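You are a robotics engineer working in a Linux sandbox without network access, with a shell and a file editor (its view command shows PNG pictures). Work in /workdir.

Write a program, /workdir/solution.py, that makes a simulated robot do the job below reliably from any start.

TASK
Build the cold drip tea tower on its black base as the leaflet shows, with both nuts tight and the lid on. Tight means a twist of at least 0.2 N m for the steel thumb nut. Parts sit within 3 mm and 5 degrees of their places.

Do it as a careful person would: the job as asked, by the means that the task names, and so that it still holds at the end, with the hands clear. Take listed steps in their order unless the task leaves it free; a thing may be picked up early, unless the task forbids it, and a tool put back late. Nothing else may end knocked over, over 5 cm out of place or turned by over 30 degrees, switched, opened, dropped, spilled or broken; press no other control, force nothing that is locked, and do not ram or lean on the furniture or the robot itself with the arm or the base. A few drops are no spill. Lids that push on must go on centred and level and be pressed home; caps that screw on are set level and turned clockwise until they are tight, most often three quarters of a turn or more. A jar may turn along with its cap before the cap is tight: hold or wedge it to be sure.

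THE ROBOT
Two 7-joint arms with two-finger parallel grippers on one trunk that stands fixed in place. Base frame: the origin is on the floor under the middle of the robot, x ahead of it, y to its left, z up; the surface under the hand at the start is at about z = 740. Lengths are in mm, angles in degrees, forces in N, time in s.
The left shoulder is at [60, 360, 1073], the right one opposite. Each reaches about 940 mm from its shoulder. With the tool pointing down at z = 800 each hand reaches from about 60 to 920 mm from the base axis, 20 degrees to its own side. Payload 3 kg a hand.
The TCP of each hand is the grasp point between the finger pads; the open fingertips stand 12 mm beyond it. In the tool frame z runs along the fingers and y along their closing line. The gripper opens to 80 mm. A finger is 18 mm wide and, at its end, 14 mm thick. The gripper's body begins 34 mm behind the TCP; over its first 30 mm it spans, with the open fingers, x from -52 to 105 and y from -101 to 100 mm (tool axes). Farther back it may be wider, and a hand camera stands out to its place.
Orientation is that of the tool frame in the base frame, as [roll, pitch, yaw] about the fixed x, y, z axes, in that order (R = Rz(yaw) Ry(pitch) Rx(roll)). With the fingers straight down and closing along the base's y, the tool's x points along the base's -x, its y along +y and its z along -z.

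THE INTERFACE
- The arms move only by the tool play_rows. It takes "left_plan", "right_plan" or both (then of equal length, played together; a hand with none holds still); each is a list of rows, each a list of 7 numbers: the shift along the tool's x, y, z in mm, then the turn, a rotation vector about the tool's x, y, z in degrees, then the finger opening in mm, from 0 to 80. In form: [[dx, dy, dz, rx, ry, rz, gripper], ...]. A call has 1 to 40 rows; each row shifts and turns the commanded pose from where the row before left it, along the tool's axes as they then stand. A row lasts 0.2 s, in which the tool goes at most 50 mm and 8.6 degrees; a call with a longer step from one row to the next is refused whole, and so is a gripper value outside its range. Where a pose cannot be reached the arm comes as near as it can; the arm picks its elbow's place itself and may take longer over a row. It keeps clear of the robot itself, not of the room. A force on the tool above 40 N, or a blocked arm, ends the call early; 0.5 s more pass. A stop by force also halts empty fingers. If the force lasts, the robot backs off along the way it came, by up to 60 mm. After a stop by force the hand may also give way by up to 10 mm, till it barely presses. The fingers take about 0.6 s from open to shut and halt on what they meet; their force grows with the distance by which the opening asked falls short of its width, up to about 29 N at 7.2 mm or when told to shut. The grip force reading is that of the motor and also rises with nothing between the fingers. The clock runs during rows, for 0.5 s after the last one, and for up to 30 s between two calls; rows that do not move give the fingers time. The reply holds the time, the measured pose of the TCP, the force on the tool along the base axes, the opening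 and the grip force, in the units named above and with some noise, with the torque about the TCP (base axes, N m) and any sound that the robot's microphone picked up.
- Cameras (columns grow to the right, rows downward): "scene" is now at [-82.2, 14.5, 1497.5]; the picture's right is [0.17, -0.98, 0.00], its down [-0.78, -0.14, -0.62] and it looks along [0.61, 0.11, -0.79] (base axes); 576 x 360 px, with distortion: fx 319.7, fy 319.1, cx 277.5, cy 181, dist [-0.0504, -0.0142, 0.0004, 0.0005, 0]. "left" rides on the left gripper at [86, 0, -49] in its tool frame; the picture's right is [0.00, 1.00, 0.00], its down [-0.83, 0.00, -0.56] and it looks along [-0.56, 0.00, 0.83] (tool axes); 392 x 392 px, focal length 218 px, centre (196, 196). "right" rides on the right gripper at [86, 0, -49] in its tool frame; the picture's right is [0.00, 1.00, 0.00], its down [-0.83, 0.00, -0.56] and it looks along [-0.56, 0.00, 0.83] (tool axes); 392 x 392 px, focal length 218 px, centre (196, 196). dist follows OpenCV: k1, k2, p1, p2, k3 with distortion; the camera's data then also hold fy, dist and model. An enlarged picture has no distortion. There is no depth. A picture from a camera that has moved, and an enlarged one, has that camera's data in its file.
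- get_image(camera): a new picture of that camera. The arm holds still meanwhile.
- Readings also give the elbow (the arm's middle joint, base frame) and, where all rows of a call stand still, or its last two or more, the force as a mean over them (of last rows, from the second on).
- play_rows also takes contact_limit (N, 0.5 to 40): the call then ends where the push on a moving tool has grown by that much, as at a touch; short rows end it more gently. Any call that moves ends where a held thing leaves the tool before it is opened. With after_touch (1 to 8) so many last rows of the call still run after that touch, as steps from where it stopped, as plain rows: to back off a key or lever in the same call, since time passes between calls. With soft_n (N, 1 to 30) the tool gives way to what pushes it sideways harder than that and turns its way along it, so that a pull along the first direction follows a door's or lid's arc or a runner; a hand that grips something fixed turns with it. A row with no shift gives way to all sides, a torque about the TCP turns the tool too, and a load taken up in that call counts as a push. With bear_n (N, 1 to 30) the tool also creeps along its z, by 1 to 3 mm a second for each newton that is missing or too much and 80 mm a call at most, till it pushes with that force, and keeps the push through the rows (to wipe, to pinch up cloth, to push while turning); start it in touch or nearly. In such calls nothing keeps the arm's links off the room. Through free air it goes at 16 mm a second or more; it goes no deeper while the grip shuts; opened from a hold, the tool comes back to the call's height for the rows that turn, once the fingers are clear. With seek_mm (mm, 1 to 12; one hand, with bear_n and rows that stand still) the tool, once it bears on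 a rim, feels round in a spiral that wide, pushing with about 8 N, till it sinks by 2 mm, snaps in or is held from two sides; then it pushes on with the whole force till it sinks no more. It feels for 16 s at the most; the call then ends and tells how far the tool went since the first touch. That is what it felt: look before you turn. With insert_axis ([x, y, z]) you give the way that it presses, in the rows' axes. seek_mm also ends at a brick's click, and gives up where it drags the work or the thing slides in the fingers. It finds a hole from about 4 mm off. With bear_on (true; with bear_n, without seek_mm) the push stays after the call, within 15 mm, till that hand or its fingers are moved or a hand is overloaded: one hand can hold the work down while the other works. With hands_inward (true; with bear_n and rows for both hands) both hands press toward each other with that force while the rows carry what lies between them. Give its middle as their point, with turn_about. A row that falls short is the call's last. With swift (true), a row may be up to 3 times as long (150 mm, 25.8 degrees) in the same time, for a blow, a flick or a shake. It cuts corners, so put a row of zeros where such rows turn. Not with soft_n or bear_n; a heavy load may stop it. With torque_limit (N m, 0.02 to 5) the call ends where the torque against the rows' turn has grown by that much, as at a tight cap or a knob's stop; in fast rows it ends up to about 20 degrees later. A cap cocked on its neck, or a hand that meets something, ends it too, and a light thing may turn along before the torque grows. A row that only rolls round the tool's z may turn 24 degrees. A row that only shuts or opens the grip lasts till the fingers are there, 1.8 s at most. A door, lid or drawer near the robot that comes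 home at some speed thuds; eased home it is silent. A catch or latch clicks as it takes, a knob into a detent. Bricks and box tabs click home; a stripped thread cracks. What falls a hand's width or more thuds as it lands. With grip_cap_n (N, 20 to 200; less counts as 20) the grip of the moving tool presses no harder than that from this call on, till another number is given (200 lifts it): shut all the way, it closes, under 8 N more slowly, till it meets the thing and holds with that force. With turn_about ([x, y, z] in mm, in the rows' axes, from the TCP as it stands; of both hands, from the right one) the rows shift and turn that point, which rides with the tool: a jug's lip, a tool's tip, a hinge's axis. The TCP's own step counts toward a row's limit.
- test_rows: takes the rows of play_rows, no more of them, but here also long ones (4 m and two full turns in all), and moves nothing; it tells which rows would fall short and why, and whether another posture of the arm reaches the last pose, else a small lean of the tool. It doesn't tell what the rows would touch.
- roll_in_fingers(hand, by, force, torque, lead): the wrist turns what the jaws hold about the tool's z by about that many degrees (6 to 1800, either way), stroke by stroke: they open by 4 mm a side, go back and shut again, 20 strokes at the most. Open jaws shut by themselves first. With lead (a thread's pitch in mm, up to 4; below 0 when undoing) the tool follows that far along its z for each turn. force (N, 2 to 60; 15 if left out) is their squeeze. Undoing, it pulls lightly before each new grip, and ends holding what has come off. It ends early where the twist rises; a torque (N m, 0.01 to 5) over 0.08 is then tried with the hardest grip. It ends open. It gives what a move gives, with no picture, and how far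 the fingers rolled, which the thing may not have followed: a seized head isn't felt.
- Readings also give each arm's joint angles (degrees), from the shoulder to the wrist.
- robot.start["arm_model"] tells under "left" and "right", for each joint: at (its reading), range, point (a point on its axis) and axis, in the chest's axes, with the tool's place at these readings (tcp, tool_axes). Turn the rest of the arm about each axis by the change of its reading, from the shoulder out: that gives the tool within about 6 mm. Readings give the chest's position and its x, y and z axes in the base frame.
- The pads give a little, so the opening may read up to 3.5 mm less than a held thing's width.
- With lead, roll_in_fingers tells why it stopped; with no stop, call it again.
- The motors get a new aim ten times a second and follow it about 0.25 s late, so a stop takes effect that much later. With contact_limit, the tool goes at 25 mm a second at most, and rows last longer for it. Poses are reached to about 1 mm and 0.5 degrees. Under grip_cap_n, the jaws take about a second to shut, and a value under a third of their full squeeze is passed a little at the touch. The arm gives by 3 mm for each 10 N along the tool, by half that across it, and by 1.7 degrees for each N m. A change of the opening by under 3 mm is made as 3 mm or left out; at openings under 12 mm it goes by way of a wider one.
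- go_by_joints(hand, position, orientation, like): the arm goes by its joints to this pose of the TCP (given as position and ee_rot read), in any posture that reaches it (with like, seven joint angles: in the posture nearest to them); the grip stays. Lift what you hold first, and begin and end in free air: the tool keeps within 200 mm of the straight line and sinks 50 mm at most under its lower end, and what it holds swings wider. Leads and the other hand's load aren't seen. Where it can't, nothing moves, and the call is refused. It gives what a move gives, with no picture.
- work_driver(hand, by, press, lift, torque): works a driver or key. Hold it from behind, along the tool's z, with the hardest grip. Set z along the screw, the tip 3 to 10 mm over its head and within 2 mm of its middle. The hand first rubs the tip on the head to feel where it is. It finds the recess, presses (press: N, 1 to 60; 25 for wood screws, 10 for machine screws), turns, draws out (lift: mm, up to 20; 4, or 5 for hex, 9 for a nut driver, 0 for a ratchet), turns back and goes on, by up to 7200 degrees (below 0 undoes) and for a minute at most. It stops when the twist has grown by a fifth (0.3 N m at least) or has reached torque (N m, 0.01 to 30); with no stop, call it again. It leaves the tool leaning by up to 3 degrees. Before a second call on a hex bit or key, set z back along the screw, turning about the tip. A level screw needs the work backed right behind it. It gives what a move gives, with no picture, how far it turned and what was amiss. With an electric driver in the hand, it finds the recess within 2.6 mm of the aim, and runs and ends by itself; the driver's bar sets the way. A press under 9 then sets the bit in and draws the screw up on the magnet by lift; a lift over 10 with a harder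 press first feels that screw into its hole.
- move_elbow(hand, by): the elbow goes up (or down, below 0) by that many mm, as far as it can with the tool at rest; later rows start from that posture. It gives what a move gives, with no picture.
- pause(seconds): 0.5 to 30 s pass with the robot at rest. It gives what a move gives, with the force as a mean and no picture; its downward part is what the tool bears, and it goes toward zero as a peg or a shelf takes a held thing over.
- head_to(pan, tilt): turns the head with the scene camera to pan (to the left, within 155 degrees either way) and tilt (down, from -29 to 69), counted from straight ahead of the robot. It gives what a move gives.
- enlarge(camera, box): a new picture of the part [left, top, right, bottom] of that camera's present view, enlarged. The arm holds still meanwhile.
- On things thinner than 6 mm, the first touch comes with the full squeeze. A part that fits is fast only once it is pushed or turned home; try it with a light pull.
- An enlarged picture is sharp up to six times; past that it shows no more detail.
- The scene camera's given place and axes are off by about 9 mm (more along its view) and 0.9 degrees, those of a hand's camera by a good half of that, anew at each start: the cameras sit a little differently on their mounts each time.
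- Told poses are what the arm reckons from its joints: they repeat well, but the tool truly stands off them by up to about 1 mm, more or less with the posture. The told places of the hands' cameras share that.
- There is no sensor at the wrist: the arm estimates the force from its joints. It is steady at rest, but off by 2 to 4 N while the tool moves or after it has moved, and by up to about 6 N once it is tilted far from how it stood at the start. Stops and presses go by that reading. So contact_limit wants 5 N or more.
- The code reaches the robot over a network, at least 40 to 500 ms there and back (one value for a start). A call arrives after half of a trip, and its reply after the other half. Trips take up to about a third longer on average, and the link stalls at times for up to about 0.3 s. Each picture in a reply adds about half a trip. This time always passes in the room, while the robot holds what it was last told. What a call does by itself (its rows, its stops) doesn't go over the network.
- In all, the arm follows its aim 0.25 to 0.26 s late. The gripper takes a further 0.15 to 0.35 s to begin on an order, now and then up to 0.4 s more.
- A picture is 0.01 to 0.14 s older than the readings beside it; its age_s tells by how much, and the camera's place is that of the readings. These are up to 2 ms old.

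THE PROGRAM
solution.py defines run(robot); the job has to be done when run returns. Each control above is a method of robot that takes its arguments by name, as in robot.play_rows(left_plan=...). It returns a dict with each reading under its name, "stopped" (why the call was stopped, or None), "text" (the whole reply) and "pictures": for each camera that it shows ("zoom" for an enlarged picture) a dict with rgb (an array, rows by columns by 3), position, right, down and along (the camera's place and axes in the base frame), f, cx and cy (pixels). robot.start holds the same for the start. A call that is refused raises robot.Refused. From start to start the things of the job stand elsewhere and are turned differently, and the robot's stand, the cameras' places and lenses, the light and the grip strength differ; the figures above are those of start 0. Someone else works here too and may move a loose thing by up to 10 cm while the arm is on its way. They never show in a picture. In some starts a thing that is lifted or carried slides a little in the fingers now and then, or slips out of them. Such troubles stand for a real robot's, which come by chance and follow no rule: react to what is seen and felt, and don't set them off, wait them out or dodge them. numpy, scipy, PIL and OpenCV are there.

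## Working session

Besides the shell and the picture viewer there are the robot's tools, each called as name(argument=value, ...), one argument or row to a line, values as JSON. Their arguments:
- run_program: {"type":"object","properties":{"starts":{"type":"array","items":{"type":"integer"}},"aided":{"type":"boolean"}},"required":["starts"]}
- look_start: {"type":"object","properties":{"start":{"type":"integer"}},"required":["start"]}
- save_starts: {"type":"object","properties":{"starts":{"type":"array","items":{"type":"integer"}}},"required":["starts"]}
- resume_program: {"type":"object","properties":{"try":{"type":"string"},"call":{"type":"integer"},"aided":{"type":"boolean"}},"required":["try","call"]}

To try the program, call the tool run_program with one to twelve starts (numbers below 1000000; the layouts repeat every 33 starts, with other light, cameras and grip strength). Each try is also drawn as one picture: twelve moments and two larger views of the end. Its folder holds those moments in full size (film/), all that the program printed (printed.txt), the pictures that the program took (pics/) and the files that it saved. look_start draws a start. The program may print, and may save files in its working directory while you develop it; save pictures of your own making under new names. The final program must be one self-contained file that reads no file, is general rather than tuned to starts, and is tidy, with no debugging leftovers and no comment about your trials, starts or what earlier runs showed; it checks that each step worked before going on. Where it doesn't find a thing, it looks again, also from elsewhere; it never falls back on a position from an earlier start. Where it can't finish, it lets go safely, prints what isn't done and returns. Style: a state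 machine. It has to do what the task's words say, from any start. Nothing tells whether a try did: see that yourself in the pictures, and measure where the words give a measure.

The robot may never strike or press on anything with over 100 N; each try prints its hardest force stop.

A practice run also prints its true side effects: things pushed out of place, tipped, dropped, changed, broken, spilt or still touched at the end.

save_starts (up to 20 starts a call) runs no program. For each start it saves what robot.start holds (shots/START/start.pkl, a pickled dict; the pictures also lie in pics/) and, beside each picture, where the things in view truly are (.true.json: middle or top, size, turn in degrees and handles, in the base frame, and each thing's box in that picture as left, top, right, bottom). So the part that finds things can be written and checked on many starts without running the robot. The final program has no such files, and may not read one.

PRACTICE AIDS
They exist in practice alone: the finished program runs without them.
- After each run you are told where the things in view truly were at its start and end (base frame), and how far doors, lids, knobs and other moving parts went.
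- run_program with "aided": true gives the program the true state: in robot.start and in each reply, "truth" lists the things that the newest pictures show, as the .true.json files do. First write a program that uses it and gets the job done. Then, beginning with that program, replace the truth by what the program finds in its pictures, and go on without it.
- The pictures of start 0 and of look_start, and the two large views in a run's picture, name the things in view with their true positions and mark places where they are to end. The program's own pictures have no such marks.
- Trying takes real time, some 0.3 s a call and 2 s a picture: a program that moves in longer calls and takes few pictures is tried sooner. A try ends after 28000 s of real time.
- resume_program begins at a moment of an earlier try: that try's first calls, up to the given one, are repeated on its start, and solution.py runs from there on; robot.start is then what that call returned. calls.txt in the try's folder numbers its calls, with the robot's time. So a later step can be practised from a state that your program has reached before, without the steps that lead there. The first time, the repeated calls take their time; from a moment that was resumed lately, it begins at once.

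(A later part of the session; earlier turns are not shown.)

```bash
cd /workdir; cat src/c_vision.py
```

```text
# ---------------------------------------------------------------------------------------------
# Pictures
# ---------------------------------------------------------------------------------------------

# A colour is a stretch in (log red/green, log blue/green) counted from the table's own colour,
# with a tolerance, and a range of log brightness counted from the table's.
COLOURS = {
    "table": ((0.0, 0.0), (0.01, -0.01), 0.035, (-0.9, 0.4)),
    "amber": ((0.56, -0.45), (0.80, -1.30), 0.12, (-1.6, 0.4)),
    "green": ((-0.28, -0.33), (-0.45, -0.50), 0.12, (-1.4, 0.3)),
    "blue": ((-0.12, 0.25), (-0.34, 0.42), 0.09, (-1.2, 0.4)),
    "walnut": ((0.20, 0.01), (0.50, -0.28), 0.08, (-1.3, 0.1)),
    "pale": ((0.14, -0.17), (0.23, -0.38), 0.055, (-0.35, 0.8)),
    "brass": ((0.08, -0.15), (0.35, -1.10), 0.11, (-1.3, 1.0)),
    "steel": ((0.075, 0.04), (0.0, 0.18), 0.035, (-0.5, 1.2)),
    "paper": ((0.075, 0.03), (0.11, 0.02), 0.04, (-0.5, 0.8)),
    "black": ((0.05, 0.10), (0.12, 0.03), 0.06, (-2.5, -0.45)),
}
TABLE_TINT = (0.01, -0.19)

Marks = namedtuple("Marks", "points planes noise")


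def sample(image, pixels):
    """The image at pixel coordinates (whose whole numbers are pixel corners); 0 outside it."""
    flat = (pixels.reshape(-1, 2) - 0.5).astype(np.float32)
    padded = np.zeros((len(flat) // 256 + 1, 256, 2), np.float32)
    padded.reshape(-1, 2)[:len(flat)] = flat
    values = cv2.remap(image, padded, None, cv2.INTER_LINEAR, borderMode=cv2.BORDER_CONSTANT)
    return values.reshape(-1, *image.shape[2:])[:len(flat)].reshape(*pixels.shape[:-1], *image.shape[2:])


class Camera:
    """A camera's calibration: how its true pose and colours differ from the told ones."""

    def __init__(self):
        self.mount = np.eye(4)      # the true pose in the frame of the told one
        self.offsets = []           # of the told pose from the one that the tool's readings give
        self.tints = [TABLE_TINT]

    def nominal_pose(self, told):
        if not self.offsets:
            return told
        offset = np.median(self.offsets, axis=0)
        return pose_of(told[:3, 3] - offset[:3], rotation(-offset[3:]) @ told[:3, :3])


class View:
    """One picture, with its geometry, its colours and its edges."""

    def __init__(self, picture, camera):
        self.rgb, self.camera = picture["rgb"], camera
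        axes = np.array([picture["right"], picture["down"], picture["along"]], float).T
        self.told = pose_of(picture["position"], Rotation.from_matrix(axes).as_matrix())
        self.focal = np.array([picture["f"], picture.get("fy", picture["f"])])
        self.centre = np.array([picture["cx"], picture["cy"]])
        self.radial = picture.get("dist", (0, 0))[:2]
        self.size = np.array(self.rgb.shape[1::-1])
        self.riders = []            # bodies that ride with the camera, in its nominal frame
        self.cache = {}
        self.place()

    def place(self):
        self.nominal = self.camera.nominal_pose(self.told)
        self.pose = self.nominal @ self.camera.mount
        self.eye = self.pose[:3, 3]

    def blockers(self, bodies):
        return [Body(body.shape, self.nominal @ body.pose) for body in self.riders] + list(bodies)

    def project(self, points):
        local = (points - self.eye) @ self.pose[:3, :3]
        flat = local[..., :2] / np.maximum(local[..., 2:], 1.0)
        if any(self.radial):
            square = np.minimum((flat ** 2).sum(-1, keepdims=True), 2.0)
            flat = flat * (1 + self.radial[0] * square + self.radial[1] * square ** 2)
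        return np.clip(self.centre + self.focal * flat, -2e4, 2e4)

    def contains(self, pixels, border=0.0):
        return ((pixels > border) & (pixels < self.size - border)).all(-1)

    def grain(self, points):
        """The width of a pixel at these points."""
        return (points - self.eye) @ self.pose[:3, 2] / self.focal[0]

    def tones(self):
        """Tint and brightness of each pixel, counted from those of the table."""
        logs = np.log(cv2.GaussianBlur(self.rgb.astype(np.float32), (0, 0), 0.8) + 4)
        tones = np.dstack([logs[..., 0] - logs[..., 1], logs[..., 2] - logs[..., 1], logs.mean(2)])
        pixels = tones[::3, ::3].reshape(-1, 3)
        pixels = pixels[pixels[:, 2] > 4.2]
        known = self.camera.tints[1:]
        tint = np.median(known or self.camera.tints, axis=0)
        if len(known) < 3:
            near = pixels[length(pixels[:, :2] - tint) < 0.11]
            greenest = near[near[:, 0] <= np.percentile(near[:, 0], 30)] if len(near) > 50 else near
            tint = np.median(greenest[:, :2], axis=0) if len(greenest) else tint
        for _ in range(4):
            table = pixels[length(pixels[:, :2] - tint) < 0.03]
            if len(table) < 0.08 * self.size.prod() / 9:
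                return tones - np.float32([*np.median(known or self.camera.tints, axis=0), 4.8])
            tint = table[:, :2].mean(0)
        self.camera.tints.append(tint)
        return tones - np.float32([*tint, np.median(table[:, 2])])

    def colour(self, name):
        """For each pixel, from 0 to 1, how well it has that colour."""
        if name not in self.cache:
            light = self.tones[..., 2]
            if name == "hole":
                self.cache[name] = np.clip((cv2.dilate(light, np.ones((9, 9))) - light - 0.3) / 0.6, 0, 1)
            else:
                start, end, tolerance, (darkest, brightest) = COLOURS[name]
                tint, along = self.tones[..., :2] - start, np.subtract(end, start)
                share = np.clip(tint @ along / (along @ along), 0, 1)
                miss = length(tint - share[..., None] * along) / tolerance
                miss += np.maximum(0, np.maximum(darkest - light, light - brightest)) / 0.15
                self.cache[name] = np.exp(-miss ** 3 / 2).astype(np.float32)
        return self.cache[name]

    def slopes(self, blur):
        """The three channels' gradients along the picture's x and y."""
        smooth = cv2.GaussianBlur(self.rgb.astype(np.float32), (0, 0), blur)
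        return [cv2.Sobel(smooth, cv2.CV_32F, dx, 1 - dx, scale=blur / 8) for dx in (1, 0)]

    def directions(self, blur):
        """For each pixel, the edge's direction as a doubled angle, weighted from 0 to 1."""
        gx, gy = self.slopes(max(0.7, blur / 2))
        xx, yy, xy = (gx * gx).sum(2), (gy * gy).sum(2), (gx * gy).sum(2)
        doubled = np.dstack([xx - yy, 2 * xy]) / (xx + yy + 9.0)[..., None]
        return cv2.GaussianBlur(doubled, (0, 0), max(0.5, blur / 2))

    def outline(self, body, others):
        """The body's edge points that this picture should show, with their normals in it."""
        points, tangents = body.shape.outline(apply(inverse(body.pose), self.eye))
        points, tangents = apply(body.pose, points), tangents @ body.pose[:3, :3].T
        pixels = self.project(points)
        seen = self.contains(pixels, 3)
        for other in self.blockers(others):
            back = inverse(other.pose)
            seen[seen] = ~other.shape.hides(apply(back, self.eye), apply(back, points[seen]), 0.0)
        along = unit(self.project(points[seen] + 0.01 * tangents[seen]) - pixels[seen])
        return points[seen], np.stack([-along[:, 1], along[:, 0]], 1)

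    def marks(self, body, others, reach):
        """The picture's edges within reach of the body's outline, and how many were looked for.

        Each mark is a point of the body and the plane through the eye, in the camera's axes,
        in which the picture shows it.
        """
        points, normals = self.outline(body, others)
        if len(points) < 5:
            return Marks(np.zeros((0, 3)), np.zeros((0, 3)), np.zeros(0)), 0
        if "slopes" not in self.cache:
            self.cache["slopes"] = self.slopes(0.9)
        grain, pixels = self.grain(points), self.project(points)
        width = np.maximum(reach / grain, 1.5)[:, None]
        steps = np.linspace(-1.3, 1.3, 2 * int(min(width.max() * 2, 40)) + 5)
        probes = pixels[:, None] + (width * steps)[..., None] * normals[:, None]
        gx, gy = (sample(image, probes) for image in self.cache["slopes"])
        nx, ny = normals[:, None, :1], normals[:, None, 1:]
        across, along = length(gx * nx + gy * ny), length(gy * nx - gx * ny)
        peak = (across[:, 1:-1] >= across[:, 2:]) & (across[:, 1:-1] > across[:, :-2])
        peak &= (across > 1.5 * along + 1.2)[:, 1:-1]
        merit = peak * np.sqrt(across[:, 1:-1]) * np.exp(-0.5 * steps[1:-1] ** 2)
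        rows, best = np.arange(len(points)), merit.argmax(1) + 1
        a, b, c = (across[rows, best + shift] for shift in (-1, 0, 1))
        fine = np.clip(0.5 * (a - c) / np.minimum(a - 2 * b + c, -1e-6), -1, 1)
        found = pixels + normals * width * (steps[best] + fine * (steps[1] - steps[0]))[:, None]
        rays = (found - self.centre) / self.focal
        planes = unit(np.column_stack([normals, -(normals * rays).sum(1)]))
        good = (merit.max(1) > 0) & self.contains(found, 2)
        noise = np.hypot(0.3 * grain, 0.08) * np.sqrt(1 + 16 / np.maximum(b, 1) ** 2)
        return Marks(apply(inverse(body.pose), points[good]), planes[good], noise[good]), len(points)

    def free_mask(self, others):
        """1 where none of the other bodies covers the picture."""
        mask = np.ones(self.rgb.shape[:2], np.float32)
        for body in self.blockers(others):
            for hull in body.shape.hulls:
                corners = apply(body.pose, hull)
                corners = corners[self.grain(corners) > 0.02]
                if len(corners) > 2:
                    cv2.fillConvexPoly(mask, cv2.convexHull(self.project(corners).astype(np.int32)), 0.0)
        return cv2.erode(mask, np.ones((3, 3)))


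# ---------------------------------------------------------------------------------------------
# Measuring a thing by its outline
# ---------------------------------------------------------------------------------------------

Fit = namedtuple("Fit", "pose quality")
Sighting = namedtuple("Sighting", "view marks weight")


def misses(marks, view, pose):
    """How far each mark's point lies off its plane, and how that changes as the body moves."""
    planes = marks.planes @ view.pose[:3, :3].T
    miss = ((apply(pose, marks.points) - view.eye) * planes).sum(1)
    local = planes @ pose[:3, :3]
    return miss, np.hstack([local, np.radians(np.cross(marks.points, local))])


def trust(marks, miss, reach):
    """The marks' weights: stray ones count little, and neighbours share their errors."""
    scale = np.maximum(reach / 3, 1.5 * marks.noise)
    return 1 / (marks.noise ** 2 * (1 + (miss / scale) ** 2) ** 2 * 4)


def refine(views, body, others, slack, reaches=(2.0, 1.2, 0.7), prior=None):
    """Fits a body's pose to the pictures.

    slack is a 6 x 6 matrix whose columns are the motions, in the body's own axes, by which it
    is likely to be off the prior pose.  The quality is the share of its outline that was seen.
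    """
    prior = body.pose if prior is None else prior
    pose = body.pose
    for reach in reaches:
        found = [view.marks(Body(body.shape, pose), others, reach) for view in views]
        for _ in range(4):
            away = inverse(prior) @ pose
            state = np.linalg.pinv(slack) @ np.r_[away[:3, 3], rotation_vector(away[:3, :3])]
            normal, pull = np.eye(6), -state
            for view, (marks, _) in zip(views, found):
                miss, change = misses(marks, view, pose)
                change, weight = change @ slack, trust(marks, miss, reach)
                normal += change.T @ (change * weight[:, None])
                pull -= change.T @ (miss * weight)
            pose = pose @ motion(slack @ np.linalg.solve(normal, pull))
    hits = sum((abs(misses(marks, view, pose)[0]) < 0.25 + 2 * marks.noise).sum()
               for view, (marks, _) in zip(views, found))
    return Fit(pose, hits / max(30, sum(count for _, count in found)))


def search(views, shape, poses, offsets, others, step):
    """The best match of the outline among all these poses moved by all these offsets."""
    fields = []
    for view in views:
        grain = view.grain(poses[0][:3, 3])
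        fields.append(view.directions(min(12.0, 0.7 * step / max(grain, 0.01))))
    best = Fit(poses[0], -1.0)
    for pose in poses:
        total, count = np.zeros(len(offsets)), 0
        for view, field in zip(views, fields):
            points, normals = view.outline(Body(shape, pose), others)
            stride = len(points) // 160 + 1
            points, (nx, ny) = points[::stride], normals[::stride].T
            if len(points):
                seen = sample(field, view.project(points + offsets[:, None]))
                total += seen[..., 0] @ (nx * nx - ny * ny) + seen[..., 1] @ (2 * nx * ny)
                count += len(points)
        if total.max() / max(count, 20) > best.quality:
            best = Fit(shifted(pose, offsets[total.argmax()]), total.max() / max(count, 20))
    return best


def resting_slack(shape, pose, side=5.0, height=0.4, turn=3.0):
    """The slack of a thing that rests on something level."""
    to_own = np.kron(np.eye(2), pose[:3, :3].T)
    free = shape.symmetry is not None or lean(pose) > 10 and lean(pose) < 170
    return to_own @ np.diag([side, side, height, 0.03, 0.03, turn if free else 0.0])


def measure(views, body, others, reach=6.0, turn=6.0, height=0.4):
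    """Looks for a resting body within reach of where it is thought to be, and measures it."""
    shape, pose = body
    if shape.symmetry == 30 and not 10 < lean(pose) < 170:
        yaws = span(15, 5.0)
    else:
        yaws = span(turn, 1.5) if shape.symmetry or 10 < lean(pose) < 170 else [0.0]
    poses = [pose_of(pose[:3, 3], rotation(UP * yaw) @ pose[:3, :3]) for yaw in yaws]
    step = max(1.0, reach / 9)
    rough = search(views, shape, poses, grid(span(reach, step), span(reach, step), [0]), others, step).pose
    return refine(views, Body(shape, rough), others, resting_slack(shape, rough, height=height),
                  (1.6 * step, 1.1 * step, 0.7))


def measure_held(view, load):
    """Measures the pose, in the tool's frame, of a body in the fingers; it may have slid."""
    shape, held = load
    offsets = grid(span(5, 1.0), [0], np.arange(-5, 19, 1.0)) @ view.tool[:3, :3].T
    poses = [view.tool @ frame(pitch=pitch) @ held for pitch in span(12, 3.0)]
    turn, offset = held[:3, :3].T, held[:3, 3]
    to_own = np.block([[turn, turn @ np.radians(np.cross(np.eye(3), offset)).T], [0 * turn, turn]])
    fits = []
    for pose, slide in ((view.tool @ held, 0.6), (search([view], shape, poses, offsets, [], 1.0).pose, 3.0)):
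        slack = to_own @ np.diag([slide, 0.5, slide, 0.4, slide, 0.6])
        fits.append(refine([view], Body(shape, pose), [], slack, (1.8, 1.1, 0.7)))
    fit = fits[1] if fits[1].quality > fits[0].quality + 0.06 else fits[0]
    return Fit(inverse(view.tool) @ fit.pose, fit.quality)


def colour_match(views, body, others=()):
    """How well the body's own colours show where it is thought to be, from 0 to 1."""
    total, weights = 0.0, 1e-6
    for view in views:
        mask = view.free_mask(others)
        for colour, points, weight in body.shape.patches:
            if weight > 0 and colour not in ("table", "hole"):
                pixels = view.project(apply(body.pose, points))
                free = sample(mask, pixels)
                total += weight * (sample(view.colour(colour), pixels) * free).mean()
                weights += weight * free.mean()
    return total / weights


def sight_base(view, guess, reach):
    """Fits the bare base to one picture of a camera whose mount is not yet known."""
    poses = [guess @ frame(yaw=yaw) for yaw in span(6, 2.0)]
    pose = search([view], ROUGH_BASE, poses, grid(span(reach, 2.5), span(reach, 2.5), span(10, 5.0)), [], 2.5).pose
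    slack = np.diag([8.0, 8.0, 8.0, 1.0, 1.0, 3.0])
    pose = refine([view], Body(ROUGH_BASE, pose), [], slack, (6.0, 4.0, 2.5)).pose
    fit = refine([view], Body(SHAPES["base"], pose), [], slack, (2.0, 1.2, 0.8))
    marks = view.marks(Body(SHAPES["base"], fit.pose), [], 0.8)[0]
    return fit, Sighting(view, marks, trust(marks, misses(marks, view, fit.pose)[0], 0.8))


def calibrate(camera, sightings, base):
    """Finds the camera's mount from its sightings of the base.

    Returns the base's pose, and the median miss in the sighting that agrees least.
    """
    spread = np.array([8.0, 8.0, 8.0, 0.8, 0.8, 0.8, 50.0, 50.0, 10.0])
    for _ in range(6):
        state = np.r_[camera.mount[:3, 3], rotation_vector(camera.mount[:3, :3]), 0, 0, 0]
        normal, pull, worst = np.diag(spread ** -2), -state / spread ** 2, 0.0
        for view, marks, weight in sightings:
            view.place()
            miss, change = misses(marks, view, base)
            local = apply(inverse(view.pose) @ base, marks.points)
            own = -np.hstack([marks.planes, np.radians(np.cross(local, marks.planes))])
            # The arm's own error differs a little from view to view; it is solved for and dropped.
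            columns = np.hstack([own, change[:, [0, 1, 5]], own * [0.25, 0.25, 0.25, 0.04, 0.04, 0.04]])
            block, side = columns.T @ (columns * weight[:, None]), -columns.T @ (miss * weight)
            gain = block[:9, 9:] @ np.linalg.inv(block[9:, 9:] + np.eye(6))
            normal += block[:9, :9] - gain @ block[9:, :9]
            pull += side[:9] - gain @ side[9:]
            worst = max(worst, float(np.median(abs(miss))))
        step = np.linalg.solve(normal, pull)
        camera.mount = camera.mount @ motion(step[:6])
        base = base @ frame((step[6], step[7], 0), step[8])
    return base, worst


# ---------------------------------------------------------------------------------------------
# Finding things by their colours
# ---------------------------------------------------------------------------------------------

class Chart:
    """The colours that some pictures show at each height over a stretch of the table."""

    def __init__(self, views, others, low=(170, -560), high=(1080, 640), cell=2.0):
        self.views, self.cell, self.low = views, cell, np.array(low, float)
        xs, ys = np.arange(low[0], high[0], cell), np.arange(low[1], high[1], cell)
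        self.cells = grid(xs, ys).reshape(len(xs), len(ys), 2)
        self.masks = [view.free_mask(others) for view in views]
        self.layers = {}

    def layer(self, colour, height):
        if (colour, height) not in self.layers:
            points = np.dstack([self.cells, np.full(self.cells.shape[:2], TABLE + height)])
            total = 0.0
            for view, mask in zip(self.views, self.masks):
                total += sample(np.dstack([view.colour(colour) * mask, mask]), view.project(points))
            self.layers[colour, height] = total[..., 0] / np.maximum(total[..., 1], 0.5)
        return self.layers[colour, height]

    def scores(self, patches):
        score = 0.0
        for colour, points, weight in patches:
            half = int(abs(points[:, :2]).max() / self.cell) + 1
            kernel = np.zeros((2 * half + 1, 2 * half + 1), np.float32)
            np.add.at(kernel, tuple(np.rint(points[:, :2] / self.cell).astype(int).T + half), 1 / len(points))
            layer = self.layer(colour, int(round(points[:, 2].mean() / 2)) * 2)
            score += weight * cv2.filter2D(layer, -1, kernel, borderType=cv2.BORDER_CONSTANT)
        return score / sum(weight for _, _, weight in patches if weight > 0)

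    def candidates(self, shape, count, allowed=None):
        """The places where the shape's colours match best, as fits."""
        yaws = np.arange(0, shape.symmetry, 6.0) if (shape.symmetry or 0) > 30 else [0.0]
        scores = np.array([self.scores([(colour, apply(frame(yaw=yaw), points), weight)
                                        for colour, points, weight in shape.patches]) for yaw in yaws])
        best = scores.max(0) if allowed is None else np.where(allowed(self.cells), scores.max(0), -1)
        found = []
        for _ in range(count):
            index = np.unravel_index(best.argmax(), best.shape)
            if best[index] > 0.15:
                yaw = yaws[scores[(slice(None), *index)].argmax()]
                found.append(Fit(frame([*self.cells[index], TABLE], yaw), float(best[index])))
                best[length(self.cells - self.cells[index]) < 26] = -1
        return found
```

```bash
cd /workdir; cat src/d_arm.py
```

```text
# ---------------------------------------------------------------------------------------------
# The arms
# ---------------------------------------------------------------------------------------------

CAMERA_MOUNT = frame((86.0, 0.0, -49.2), yaw=90.0, roll=-34.17)
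CAMERA_FOCAL, CAMERA_SIZE = 218.3, 392
ELBOW_STRAIGHT = 27.0
TOUCH = 6.0


class Chain:
    """An arm's joints: which poses it reaches, and where its links then are."""

    def __init__(self, start, side):
        model = start["arm_model"][side]
        chest = pose_of(start["chest position"], np.transpose(start["chest axes"]))
        self.points = apply(chest, model["point"])
        self.axes = unit(np.array(model["axis"]) @ chest[:3, :3].T)
        self.tool = chest @ pose_of(model["tcp"], np.transpose(model["tool_axes"]))
        self.at, self.limits = np.array(model["at"]), np.array(model["range"], float)
        self.limits[3, 0] = ELBOW_STRAIGHT + 3
        self.shoulder, self.sense = self.points[0], np.sign(self.axes[0, 2])
        self.middle_twist = -self.sense * self.limits[6].mean()

    def forward(self, joints):
        """The tool's poses, and each joint's point and axis."""
        turn, shift = np.tile(np.eye(3), (len(joints), 1, 1)), np.zeros((len(joints), 3))
        points, axes = [], []
        for point, axis, angle in zip(self.points, self.axes, (joints - self.at).T):
            points.append(turn @ point + shift)
            axes.append(turn @ axis)
            turn = turn @ rotation(angle[:, None] * axis)
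            shift = points[-1] - turn @ point
        return pose_of(shift, turn) @ self.tool, np.stack(points, 1), np.stack(axes, 1)

    def coordinates(self, poses):
        """Tool poses as bearing, radius and height from the shoulder, wrist twist and two leans."""
        offset = poses[:, :3, 3] - self.shoulder
        azimuth = np.degrees(np.arctan2(offset[:, 1], offset[:, 0]))
        turn = poses[:, :3, :3] @ POINTING_DOWN[:3, :3].T
        leans = unit(np.cross(turn[:, 2], UP)) * np.degrees(np.arccos(np.clip(turn[:, 2, 2:], -1, 1)))
        level = turn @ rotation(-leans)
        yaw = np.degrees(np.arctan2(level[:, 1, 0], level[:, 0, 0]))
        twist = self.middle_twist + wrapped(yaw - azimuth - self.middle_twist)
        return np.column_stack([azimuth, length(offset[:, :2]), poses[:, 2, 3], twist, leans[:, :2]])

    def poses(self, coordinates):
        azimuth, radius, z, twist, lean_x, lean_y = np.transpose(coordinates)
        x = self.shoulder[0] + radius * np.cos(np.radians(azimuth))
        y = self.shoulder[1] + radius * np.sin(np.radians(azimuth))
        turn = rotation((azimuth + twist)[:, None] * UP) @ rotation(np.column_stack([lean_x, lean_y, 0 * z]))
        return pose_of(np.column_stack([x, y, z]), turn @ POINTING_DOWN[:3, :3])

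    def solve(self, poses):
        """Joint angles with the elbow up, and how far they are from their limits (below 0: beyond)."""
        coordinates, free = self.coordinates(poses), [0, 1, 3, 4, 5, 6]
        joints = np.tile([0.0, 10.0, 0.0, 110.0, 0.0, 60.0, 0.0], (len(poses), 1))
        joints[:, 0], joints[:, 6] = self.sense * coordinates[:, 0], -self.sense * coordinates[:, 3]
        for _ in range(16):
            tools, points, axes = self.forward(joints)
            turn = rotation_vector(poses[:, :3, :3] @ tools[:, :3, :3].transpose(0, 2, 1))
            error = np.hstack([poses[:, :3, 3] - tools[:, :3, 3], 200 * np.radians(turn)])
            change = np.concatenate([np.cross(axes, tools[:, None, :3, 3] - points), 200 * axes], 2)[:, free]
            step = np.linalg.solve(change @ change.transpose(0, 2, 1) + 20 * np.eye(6), change @ error[..., None])
            step = np.degrees(step[..., 0])
            joints[:, free] += step / np.maximum(1, abs(step).max(1, keepdims=True) / 25)
            joints[:, 3] = np.maximum(joints[:, 3], ELBOW_STRAIGHT + 2)
        ease = np.minimum(joints - self.limits[:, 0], self.limits[:, 1] - joints).min(1)
        return joints, np.where(length(error) < 1, ease, -length(error))

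    def spheres(self, joints):
        """Spheres (x, y, z, radius) that cover the arm from its elbow to its wrist."""
        tools, points, axes = self.forward(joints)
        elbow, wrist, inwards = points[:, 3], points[:, 4], self.sense * axes[:, 5]
        forearm = unit(axes[:, 4] * np.sign(((elbow - wrist) * axes[:, 4]).sum(1, keepdims=True)))
        # Each is given by how far it lies back along the forearm and aside of it, and by its radius.
        balls = [(wrist + back * forearm + aside * inwards, radius) for back, aside, radius in (
            (0, -8, 50), (0, 25, 50), (0, 60, 51), (0, 92, 50), (45, 92, 48), (90, 85, 46), (135, 70, 48),
            (175, 40, 58), (215, 15, 62), (255, 0, 62), (300, 0, 62), (345, 0, 62))]
        balls += [(elbow, 85)] + [(tools[:, :3, 3] - back * tools[:, :3, 2], 48) for back in (180, 210, 245)]
        balls.append(((balls[0][0] + balls[-2][0]) / 2, 48))
        return np.stack([np.column_stack([centre, np.full(len(centre), radius)]) for centre, radius in balls], 1)


def between(chain, corners, pace=40.0, turn_pace=8.0):
    """Tool poses, one for each row, that lead through the corners and slow down at each."""
    path = []
    for start, end in zip(corners, corners[1:]):
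        change = end - start
        way = length(np.array([np.radians(change[0]) * max(start[1], end[1]), change[1], change[2]]))
        turn = abs(change[0] + change[3]) + length(change[4:])
        count = int(1.5 * max(way / pace, turn / turn_pace)) + 1
        time = np.arange(1, count + 1)[:, None] / count
        path.append(start + time ** 2 * (3 - 2 * time) * change)
    return chain.poses(np.vstack(path))


class Arm:
    """One arm with its gripper and its camera."""

    def __init__(self, robot, side):
        self.robot, self.side = robot, side
        self.chain, self.camera = Chain(robot.start, side), Camera()
        self.read(robot.start)
        self.aim = self.pose        # the commanded pose, from which rows are counted
        self.opening = 80.0         # the commanded opening
        self.load = None            # the held body, in the tool's frame
        self.load_width = 0.0

    def read(self, reply):
        self.reply = reply
        self.pose = frame(reply[self.side + "_position"], *reply[self.side + "_ee_rot"][::-1])
        self.width = reply[self.side + "_gripper_width"]
        self.joints = np.array(reply[self.side + "_joint angles"])

    def call(self, control, **arguments):
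        """Runs a control that moves this arm by itself."""
        self.read(getattr(self.robot, control)(hand=self.side, **arguments))
        self.aim = self.pose

    def play(self, poses, **options):
        """Plays a row for each pose, and tells whether all of them ran."""
        for first in range(0, len(poses), 40):
            rows = []
            for pose in poses[first:first + 40]:
                step, self.aim = inverse(self.aim) @ pose, pose
                rows.append([float(value) for value in (*step[:3, 3], *rotation_vector(step[:3, :3]), self.opening)])
            self.read(self.robot.play_rows(**{self.side + "_plan": rows}, **options))
            distance, angle = apart(self.aim, self.pose)
            if self.reply["stopped"] or distance > 3 or angle > 1:
                self.aim = self.pose
            if self.load and self.width < self.load_width - 4:
                raise Trouble("the part has left the fingers")
            if self.reply["stopped"] or distance > 15 or angle > 5:
                return False
        return True

    def follow(self, corners, pace=40.0, **options):
        """Goes through the corners, given in the chain's coordinates, and comes to rest."""
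        path = between(self.chain, [self.chain.coordinates(self.aim[None])[0], *corners], pace)
        if not self.play([*path, path[-1]], **options):
            raise Trouble(f"the {self.side} arm was stopped on its way ({self.reply['stopped'] or 'out of reach'})")

    def go(self, goal, pace=40.0, **options):
        self.follow(self.chain.coordinates(goal[None]), pace, **options)

    def steer(self, goal, point=(0, 0, 0), tolerance=0.4, tries=4):
        """Corrects the pose in small steps till a point that rides on the tool is where it belongs."""
        for attempt in range(tries):
            error = apply(goal, point) - apply(self.pose, point)
            turn = rotation_vector(goal[:3, :3] @ self.pose[:3, :3].T)
            if length(error * [1, 1, 0.3]) < tolerance and length(turn) < 1.1 * tolerance:
                break
            gain = 0.9 if attempt == 0 and length(error) > 1.5 else 0.6
            axes = rotation(gain * turn * (length(turn) > 0.5 * tolerance)) @ self.aim[:3, :3]
            self.go(pose_of(apply(self.aim, point) + gain * error - axes @ point, axes), 4.0, contact_limit=TOUCH)

    def lower(self, stretches, limit=TOUCH):
        """Goes down by stretches of (way, way in a row), and tells whether it touched something."""
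        steps = [way / np.ceil(way / pace) for way, pace in stretches if way > 0
                 for _ in range(int(np.ceil(way / pace)))]
        return not self.play(shifted(self.aim, -np.cumsum(steps)[:, None] * UP), contact_limit=limit)

    def rise(self, way, pace=25.0):
        self.go(shifted(self.aim, way * UP), pace)

    def set_fingers(self, opening):
        self.opening = float(np.clip(opening, 0, 80))
        self.play([self.aim])

    def take(self, body, width):
        """Shuts the fingers on a body of that width, and tells whether they hold it."""
        self.set_fingers(width - 12)
        if -5 < self.width - width < 3:
            self.load, self.load_width = Body(body.shape, inverse(self.pose) @ body.pose), self.width
        return self.load is not None

    def let_go(self, opening):
        self.load = None
        self.set_fingers(opening)

    def look(self, points=None, box=None):
        """A picture, enlarged to a box or so that the given points just fit into it."""
        if points is not None:
            local = apply(inverse(self.pose @ CAMERA_MOUNT @ self.camera.mount), points)
            pixels = np.clip(CAMERA_SIZE / 2 + CAMERA_FOCAL * local[:, :2] / np.maximum(local[:, 2:], 1), 0, CAMERA_SIZE)
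            side = int(np.clip(1.1 * np.ptp(pixels, axis=0).max() + 8, 66, CAMERA_SIZE))
            corner = np.clip((pixels.min(0) + pixels.max(0) - side) / 2, 0, CAMERA_SIZE - side).astype(int)
            box = [*corner, *(corner + side)] if side < 0.9 * CAMERA_SIZE else None
        if box is None:
            picture = self.robot.get_image(camera=self.side)["pictures"][self.side]
        else:
            picture = self.robot.enlarge(camera=self.side, box=[int(edge) for edge in box])["pictures"]["zoom"]
        view, expected = View(picture, self.camera), self.pose @ CAMERA_MOUNT
        self.camera.offsets.append(np.r_[view.told[:3, 3] - expected[:3, 3],
                                         rotation_vector(view.told[:3, :3] @ expected[:3, :3].T)])
        view.place()
        view.tool = view.nominal @ inverse(CAMERA_MOUNT)
        view.riders = [Body(shape, inverse(CAMERA_MOUNT)) for shape in (HOUSING, finger_shape(round(self.width)))]
        return view

    def spheres(self):
        """The arm and its hand, as an obstacle to the other arm."""
        column = grid(self.chain.shoulder[:1], self.chain.shoulder[1:2], self.chain.shoulder[2] - np.arange(0, 350, 70), [100])
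        return np.vstack([self.chain.spheres(self.joints[None])[0], cloud_of([Body(PALM, self.pose)]), column])

    def room(self, poses, cloud, opening, load=None):
        """For each tool pose, the least gap to the cloud and the table, and the joints' ease."""
        joints, ease = self.chain.solve(poses)
        gaps = np.full(len(poses), 60.0)
        fingers = finger_shape(round(opening))
        for index, (pose, balls) in enumerate(zip(poses, self.chain.spheres(joints))):
            if ease[index] < 0:
                continue
            local = apply(inverse(pose), cloud[:, :3])
            near = length(local - [0, 0, -50]) < 220 + cloud[:, 3]
            high = cloud[cloud[:, 2] + cloud[:, 3] > balls[:, 2].min() - 120]
            found = [apply(pose, PALM.corners)[:, 2] - TABLE,
                     PALM.distance(local[near]) - cloud[near, 3], fingers.distance(local[near]) - cloud[near, 3],
                     length(high[:, None, :3] - balls[:, :3]) - high[:, 3:] - balls[:, 3]]
            if apply(pose, fingers.corners)[:, 2].min() < TABLE + 1:
                found.append(np.zeros(1))
            if load:
                found += [load.shape.distance(apply(inverse(load.pose), local[near])) - cloud[near, 3],
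                          apply(pose @ load.pose, load.shape.corners)[:, 2] - TABLE]
            gaps[index] = min(values.min(initial=60) for values in found)
        return gaps, ease

    def route(self, goal, cloud, floor):
        """The corners of the lowest way to the goal that is in reach and has room all along."""
        start, end = self.chain.coordinates(np.array([self.aim, goal]))
        ends = self.room(np.array([self.aim, goal]), cloud, self.width, self.load)[0]
        enough, best, most = min(22.0, ends.min() - 1), None, min(3.0, ends.min() - 1)
        lowest = max(start[2], end[2], floor)
        for height, inwards in itertools.product(lowest + np.array([0, 40, 80, 130, 190, 260]), (900, 740, 620)):
            corners = [start, end]
            for corner, index in ((start, 1), (end, -1)):
                corners.insert(index, np.r_[corner[0], np.clip(corner[1], 330, inwards), height, corner[3:]])
            gaps, ease = self.room(between(self.chain, corners, 30.0, 10.0), cloud, self.width, self.load)
            if ease.min() >= 0 and gaps.min() >= enough:
                return corners[1:]
            if ease.min() >= 0 and gaps.min() > most:
                best, most = corners[1:], gaps.min()
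        if best is None:
            raise Trouble(f"the {self.side} arm has no free way")
        return best

    def travel(self, goal, cloud, floor=0.0):
        self.follow(self.route(goal, cloud, floor))
        if apart(self.pose, goal)[0] > 3:
            self.go(goal)
```

```bash
cd /workdir; cat src/e_scene.py
```

```text
# ---------------------------------------------------------------------------------------------
# The things on the table
# ---------------------------------------------------------------------------------------------

# A part goes into its support at x along it.  Its foot meets the support at the height "entry"
# and comes to rest at the height "seat", both counted from the support's foot.
Step = namedtuple("Step", "part support x entry seat")
NUT_SEAT = UPPER_SHOULDER + SHELF_THICKNESS
STEPS = (
    Step("flask", "base", 0.0, RING_TOP, PLATE_TOP),
    Step("dark shelf", "base", 0.0, UPPER_SHOULDER, LOWER_SHOULDER),
    Step("green glass", "dark shelf", 0.0, SHELF_THICKNESS, SHELF_THICKNESS - GREEN_SPIGOT),
    Step("sieve", "green glass", 0.0, GREEN_HEIGHT, GREEN_FLOOR),
    Step("pale shelf", "base", 0.0, POST_TOP, UPPER_SHOULDER),
    Step("first nut", "base", -POST_X, POST_TOP, NUT_SEAT),
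    Step("second nut", "base", POST_X, POST_TOP, NUT_SEAT),
    Step("blue glass", "pale shelf", 0.0, SHELF_THICKNESS, SHELF_THICKNESS - BLUE_SPIGOT),
    Step("lid", "blue glass", 0.0, BLUE_HEIGHT, BLUE_HEIGHT - LID_PLUG),
)
# The plainest parts are looked for first, so that the others cannot be mistaken for them.
SEARCH_ORDER = ("blue glass", "green glass", "flask", "pale shelf", "dark shelf", "lid", "sieve",
                "first nut", "second nut")
WORK_AREA = ((170, -520), (1040, 560))


class Scene:
    """Where the things are thought to be."""

    def __init__(self):
        self.places = {}            # the pose of each thing that has been found and is not held
        self.built = []             # the parts that are in the tower
        self.table = None           # the outline of the table top

    def body(self, name):
        return Body(SHAPES[name], self.places[name])

    def bodies(self, *left_out):
        return [self.body(name) for name in self.places if name not in left_out]

    def tower(self):
        return [self.body(name) for name in ["base", *self.built]]

    def tower_top(self):
        return max(apply(pose, shape.corners)[:, 2].max() for shape, pose in self.tower())

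    def seat(self, step, height=None):
        return self.places[step.support] @ frame((step.x, 0, step.seat if height is None else height))

    def put(self, name, pose):
        """Notes a thing's pose; the whole tower goes along with any of its parts."""
        if name == "base" or name in self.built:
            if SHAPES[name].symmetry == 180:
                change = pose @ inverse(self.places.get(name, pose))
            else:
                change = frame(pose[:3, 3] - self.places[name][:3, 3])
            change = frame((*change[:2, 3], 0), bearing(change[:3, 0]))
            for member in {"base", *self.built} & set(self.places):
                self.places[member] = change @ self.places[member]
        self.places[name] = pose

    def find_table(self, views):
        chart = Chart(views, self.bodies(), cell=8.0)
        seen = cv2.morphologyEx(np.uint8(chart.layer("table", 0) > 0.5), cv2.MORPH_OPEN, np.ones((5, 5)))
        self.table = cv2.convexHull(np.float32([*chart.cells[seen > 0], *(body.pose[:2, 3] for body in self.bodies())]))

    def on_table(self, point, margin):
        return cv2.pointPolygonTest(self.table, (float(point[0]), float(point[1])), True) > margin

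    def find_leaflet(self, views):
        others = self.bodies("leaflet")
        for rough in Chart(views, others, cell=4.0).candidates(SHAPES["leaflet"], 1):
            fit = measure(views, Body(SHAPES["leaflet"], rough.pose), others, reach=45.0, turn=7.0)
            if rough.quality > 0.4:
                self.places["leaflet"] = fit.pose
        return "leaflet" in self.places

    def find(self, name, views, around=None, reach=150.0):
        """Looks for a thing that stands on the table, everywhere or around a point."""
        shape, others = SHAPES[name], self.bodies(name)
        low, high = WORK_AREA if around is None else (around[:2] - reach - 120, around[:2] + reach + 120)
        allowed = None if around is None else lambda cells: length(cells - around[:2]) < reach
        best, most = None, 0.0
        for rough in Chart(views, others, low, high).candidates(shape, 5, allowed):
            fit = measure(views, Body(shape, rough.pose), others, reach=9.0)
            if fit.quality + 0.2 * rough.quality > 0.5 and fit.quality + rough.quality > most:
                best, most = fit.pose, fit.quality + rough.quality
        if best is not None:
            self.put(name, best)
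        return best is not None

    def confirm(self, name, views, reach=6.0, held=()):
        """Measures a thing where it is thought to be, and tells whether it is there."""
        others = self.bodies(name) + list(held)
        fit = measure(views, self.body(name), others, reach, turn=min(6.0, reach))
        there = fit.quality + 0.2 * colour_match(views, Body(SHAPES[name], fit.pose), others) > 0.55
        if there:
            self.put(name, fit.pose)
        return there

    def review(self, views):
        """Forgets the loose parts that the pictures do not show in their places."""
        for name in SEARCH_ORDER:
            if name in self.places and name not in self.built and not self.confirm(name, views):
                del self.places[name]

    def adjust(self, name, views, held):
        """Corrects a thing's pose by what little of it the pictures show."""
        body = self.body(name)
        slack = resting_slack(*body, side=0.8, height=0.2, turn=0.15)
        fit = refine(views, body, self.bodies(name) + held, slack, (1.6, 1.1, 0.7))
        if fit.quality > 0.4:
            self.put(name, fit.pose)


# ---------------------------------------------------------------------------------------------
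# Grips
# ---------------------------------------------------------------------------------------------

# pose is the tool's in the part's frame.  Only a grip of cost 0 can put the part into the tower.
Grip = namedtuple("Grip", "pose width opening cost")
Pick = namedtuple("Pick", "arm grip pose merit")


def round_grips(height, slanted_height, width, opening):
    grips = [Grip(tool_pose((0, 0, height), 0), width, opening, 0)]
    for tilt in (-15, 15, -30, 30, -45, 45):
        grips.append(Grip(tool_pose((0, 0, slanted_height), 0, tilt), width, opening, abs(tilt) / 6))
    return grips + [Grip(tool_pose((6, 0, slanted_height), 0, -48), width, opening, 14)]


def shelf_grips(hole):
    """With one finger in the middle hole the hand passes the posts; other grips reach farther."""
    inner = np.sqrt(hole ** 2 - 9 ** 2)
    grips = [Grip(tool_pose((0, side * (29 + inner) / 2, 14.5), 0), 29 - inner, 43 - inner, 0) for side in (-1, 1)]
    for x, tilt in itertools.product((0, -30, 30, -60, 60), (0, -18, 18, -33, 33)):
        grips.append(Grip(tool_pose((x, 0, 17), 0, tilt), 58, 80, 1 + abs(tilt) / 6 + abs(x) / 15))
    for tilt in (0, -12, 12, -22, 22):
        inner = np.sqrt(hole ** 2 - (9 + abs(tilt) / 14) ** 2)
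        grips.append(Grip(tool_pose(((82 + inner) / 2, -tilt / 12, 16.5), 90, tilt), 82 - inner, 80, 8 + abs(tilt) / 3))
    return grips


GRIPS = {
    "flask": round_grips(48, 46, 56, 76),
    "dark shelf": shelf_grips(19),
    "green glass": round_grips(64, 64, 52, 76),
    "sieve": round_grips(60, 53, 14, 40),
    "pale shelf": shelf_grips(16),
    "first nut": round_grips(16, 17, 25, 48),
    "second nut": round_grips(16, 17, 25, 48),
    "blue glass": round_grips(80, 82, 58, 80),
    "lid": round_grips(28, 29, 18, 44),
}
HOVER = 90.0
# The wrist's twist, the hand's height, and the direction in which the camera then sees the base.
BASE_VIEWS = ((0, 1130, 0, 0), (-70, 1070, 0.5, -0.3), (-30, 1070, -0.5, -0.3), (30, 1050, 0, -0.45),
              (90, 1070, 0.5, -0.3), (125, 1070, -0.5, -0.3))


def spins(shape):
    """The turns about its own axis that leave a part alike."""
    angles = np.arange(0, 360, shape.symmetry or 10)
    first = 15 if shape.symmetry == 30 else 0       # a nut is taken by its flats
    return pose_of(np.zeros((len(angles), 3)), rotation((angles + first)[:, None] * UP))


def best_pose(arm, poses, cloud, opening, lift):
    """Of some tool poses that are come at from above, the one with most room, and its merit."""
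    heights = np.linspace(0, lift, int(lift / 35) + 2)[:, None] * UP
    gaps, ease = arm.room(shifted(poses[:, None], heights).reshape(-1, 4, 4), cloud, opening)
    gaps, ease = (values.reshape(len(poses), -1).min(1) for values in (gaps, ease))
    merit = 12 * np.log(np.clip(gaps, 1, 40) / 3) + 6 * np.log(np.clip(ease + 1, 1, 40))
    merit[(gaps < 2.5) | (ease < 0)] = -np.inf
    return poses[merit.argmax()], merit.max()


class Planner:
    """Chooses hands, grips and places."""

    def __init__(self, scene, arms):
        self.scene, self.arms = scene, arms

    def cloud(self, arm, *left_out):
        """What that arm has to keep clear of."""
        return np.vstack([cloud_of(self.scene.bodies(*left_out))]
                         + [other.spheres() for other in self.arms if other is not arm])

    def views_of_base(self, arm):
        """Tool poses that show the base from several sides and distances."""
        middle, found = self.scene.places["base"][:3, 3] + 105 * UP, []
        outwards = bearing(middle - arm.chain.shoulder)
        for twist, height, aside, down in BASE_VIEWS:
            poses = []
            for share, tilt in itertools.product((1.0, 0.75, 0.5), (0, 10, 20)):
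                pose = tool_pose((0, 0, height), outwards + share * twist * arm.chain.sense, tilt)
                camera = pose @ CAMERA_MOUNT
                ray = camera[:3, :3] @ [aside * arm.chain.sense, down, 1]
                poses.append(shifted(pose, middle - camera[:3, 3] - ray * (middle[2] - camera[2, 3]) / ray[2]))
            found += [pose for pose, ease in zip(poses, arm.chain.solve(np.array(poses))[1]) if ease > 8][:1]
        return found

    def seating(self, arm, step, grip_pose, opening):
        """The best tool pose that seats the part held so, and its merit."""
        seat = self.scene.seat(step)
        poses = seat @ spins(SHAPES[step.part]) @ grip_pose
        lift = self.scene.tower_top() + 30 - seat[2, 3]
        return best_pose(arm, poses, self.cloud(arm, step.part, *{step.support} & {"green glass"}), opening, lift)

    def picks(self, name, pose, choices):
        """The ways to take the part at that pose with these pairs of arm and grip, best first."""
        clouds, found = {arm: self.cloud(arm, name) for arm in self.arms}, []
        for arm, grip in choices:
            tool, merit = best_pose(arm, pose @ spins(SHAPES[name]) @ grip.pose, clouds[arm], grip.opening, HOVER)
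            if np.isfinite(merit):
                found.append(Pick(arm, grip, tool, merit - grip.cost))
        return sorted(found, key=lambda pick: -pick.merit)

    def seaters(self, step):
        """The pairs of arm and grip that can seat the part, each with its merit."""
        merits = [(arm, grip, self.seating(arm, step, grip.pose, grip.width + 6)[1])
                  for arm in self.arms for grip in GRIPS[step.part] if not grip.cost]
        return [entry for entry in merits if np.isfinite(entry[2])]

    def direct_pick(self, step, pose, seaters):
        picks = [pick._replace(merit=pick.merit + merit) for arm, grip, merit in seaters
                 for pick in self.picks(step.part, pose, [(arm, grip)])]
        return max(picks, key=lambda pick: pick.merit, default=None)

    def spots(self, name):
        """Poses at which the part could stand on the table with room around it, nearest first."""
        shape, cloud = SHAPES[name], cloud_of(self.scene.bodies(name))
        yaws = np.arange(0, 180, 30) if shape.symmetry == 180 else [0]
        level = np.column_stack([cloud[:, :2], np.full(len(cloud), TABLE + 5)])
        start = self.scene.places.get(name, self.scene.places["base"])[:3, 3]
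        found = []
        for x, y, yaw in grid(np.arange(280, 820, 35), np.arange(-420, 420, 35), yaws):
            pose = frame((x, y, TABLE), yaw)
            room = length(level - pose[:3, 3]).min() - length(shape.corners[:, :2]).max()
            if shape.symmetry == 180 and -55 < room < 70:
                room = shape.distance(apply(inverse(pose), level)).min()
            if room > 25 and self.scene.on_table((x, y), 75):
                found.append((length(pose[:3, 3] - start) / 10 - min(room, 70), pose))
        return [pose for _, pose in sorted(found, key=lambda entry: entry[0])]

    def relay(self, step, arm, grip_pose, opening, seaters):
        """The tool pose that sets the part down where it can then be taken for the tower."""
        cloud, best, most, good = self.cloud(arm, step.part), None, -np.inf, 0
        for spot in self.spots(step.part)[:120]:
            tool, merit = best_pose(arm, spot @ spins(SHAPES[step.part]) @ grip_pose, cloud, opening, HOVER)
            onward = self.direct_pick(step, spot, seaters) if np.isfinite(merit) else None
            if onward:
                good += 1
                if merit + onward.merit - good / 2 > most:
                    best, most = tool, merit + onward.merit - good / 2
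            if good == 12:
                break
        return best

    def choose(self, step):
        """How to take the part, and whether it has to be set down on the way."""
        pose, seaters = self.scene.places[step.part], self.seaters(step)
        if not seaters:
            raise Trouble("neither hand has room to put it into the tower")
        direct = self.direct_pick(step, pose, seaters)
        if direct:
            return direct, False
        for pick in self.picks(step.part, pose, itertools.product(self.arms, GRIPS[step.part]))[:6]:
            if self.relay(step, pick.arm, pick.grip.pose, pick.grip.opening, seaters) is not None:
                return pick, True
        raise Trouble("neither hand can get at it")
```

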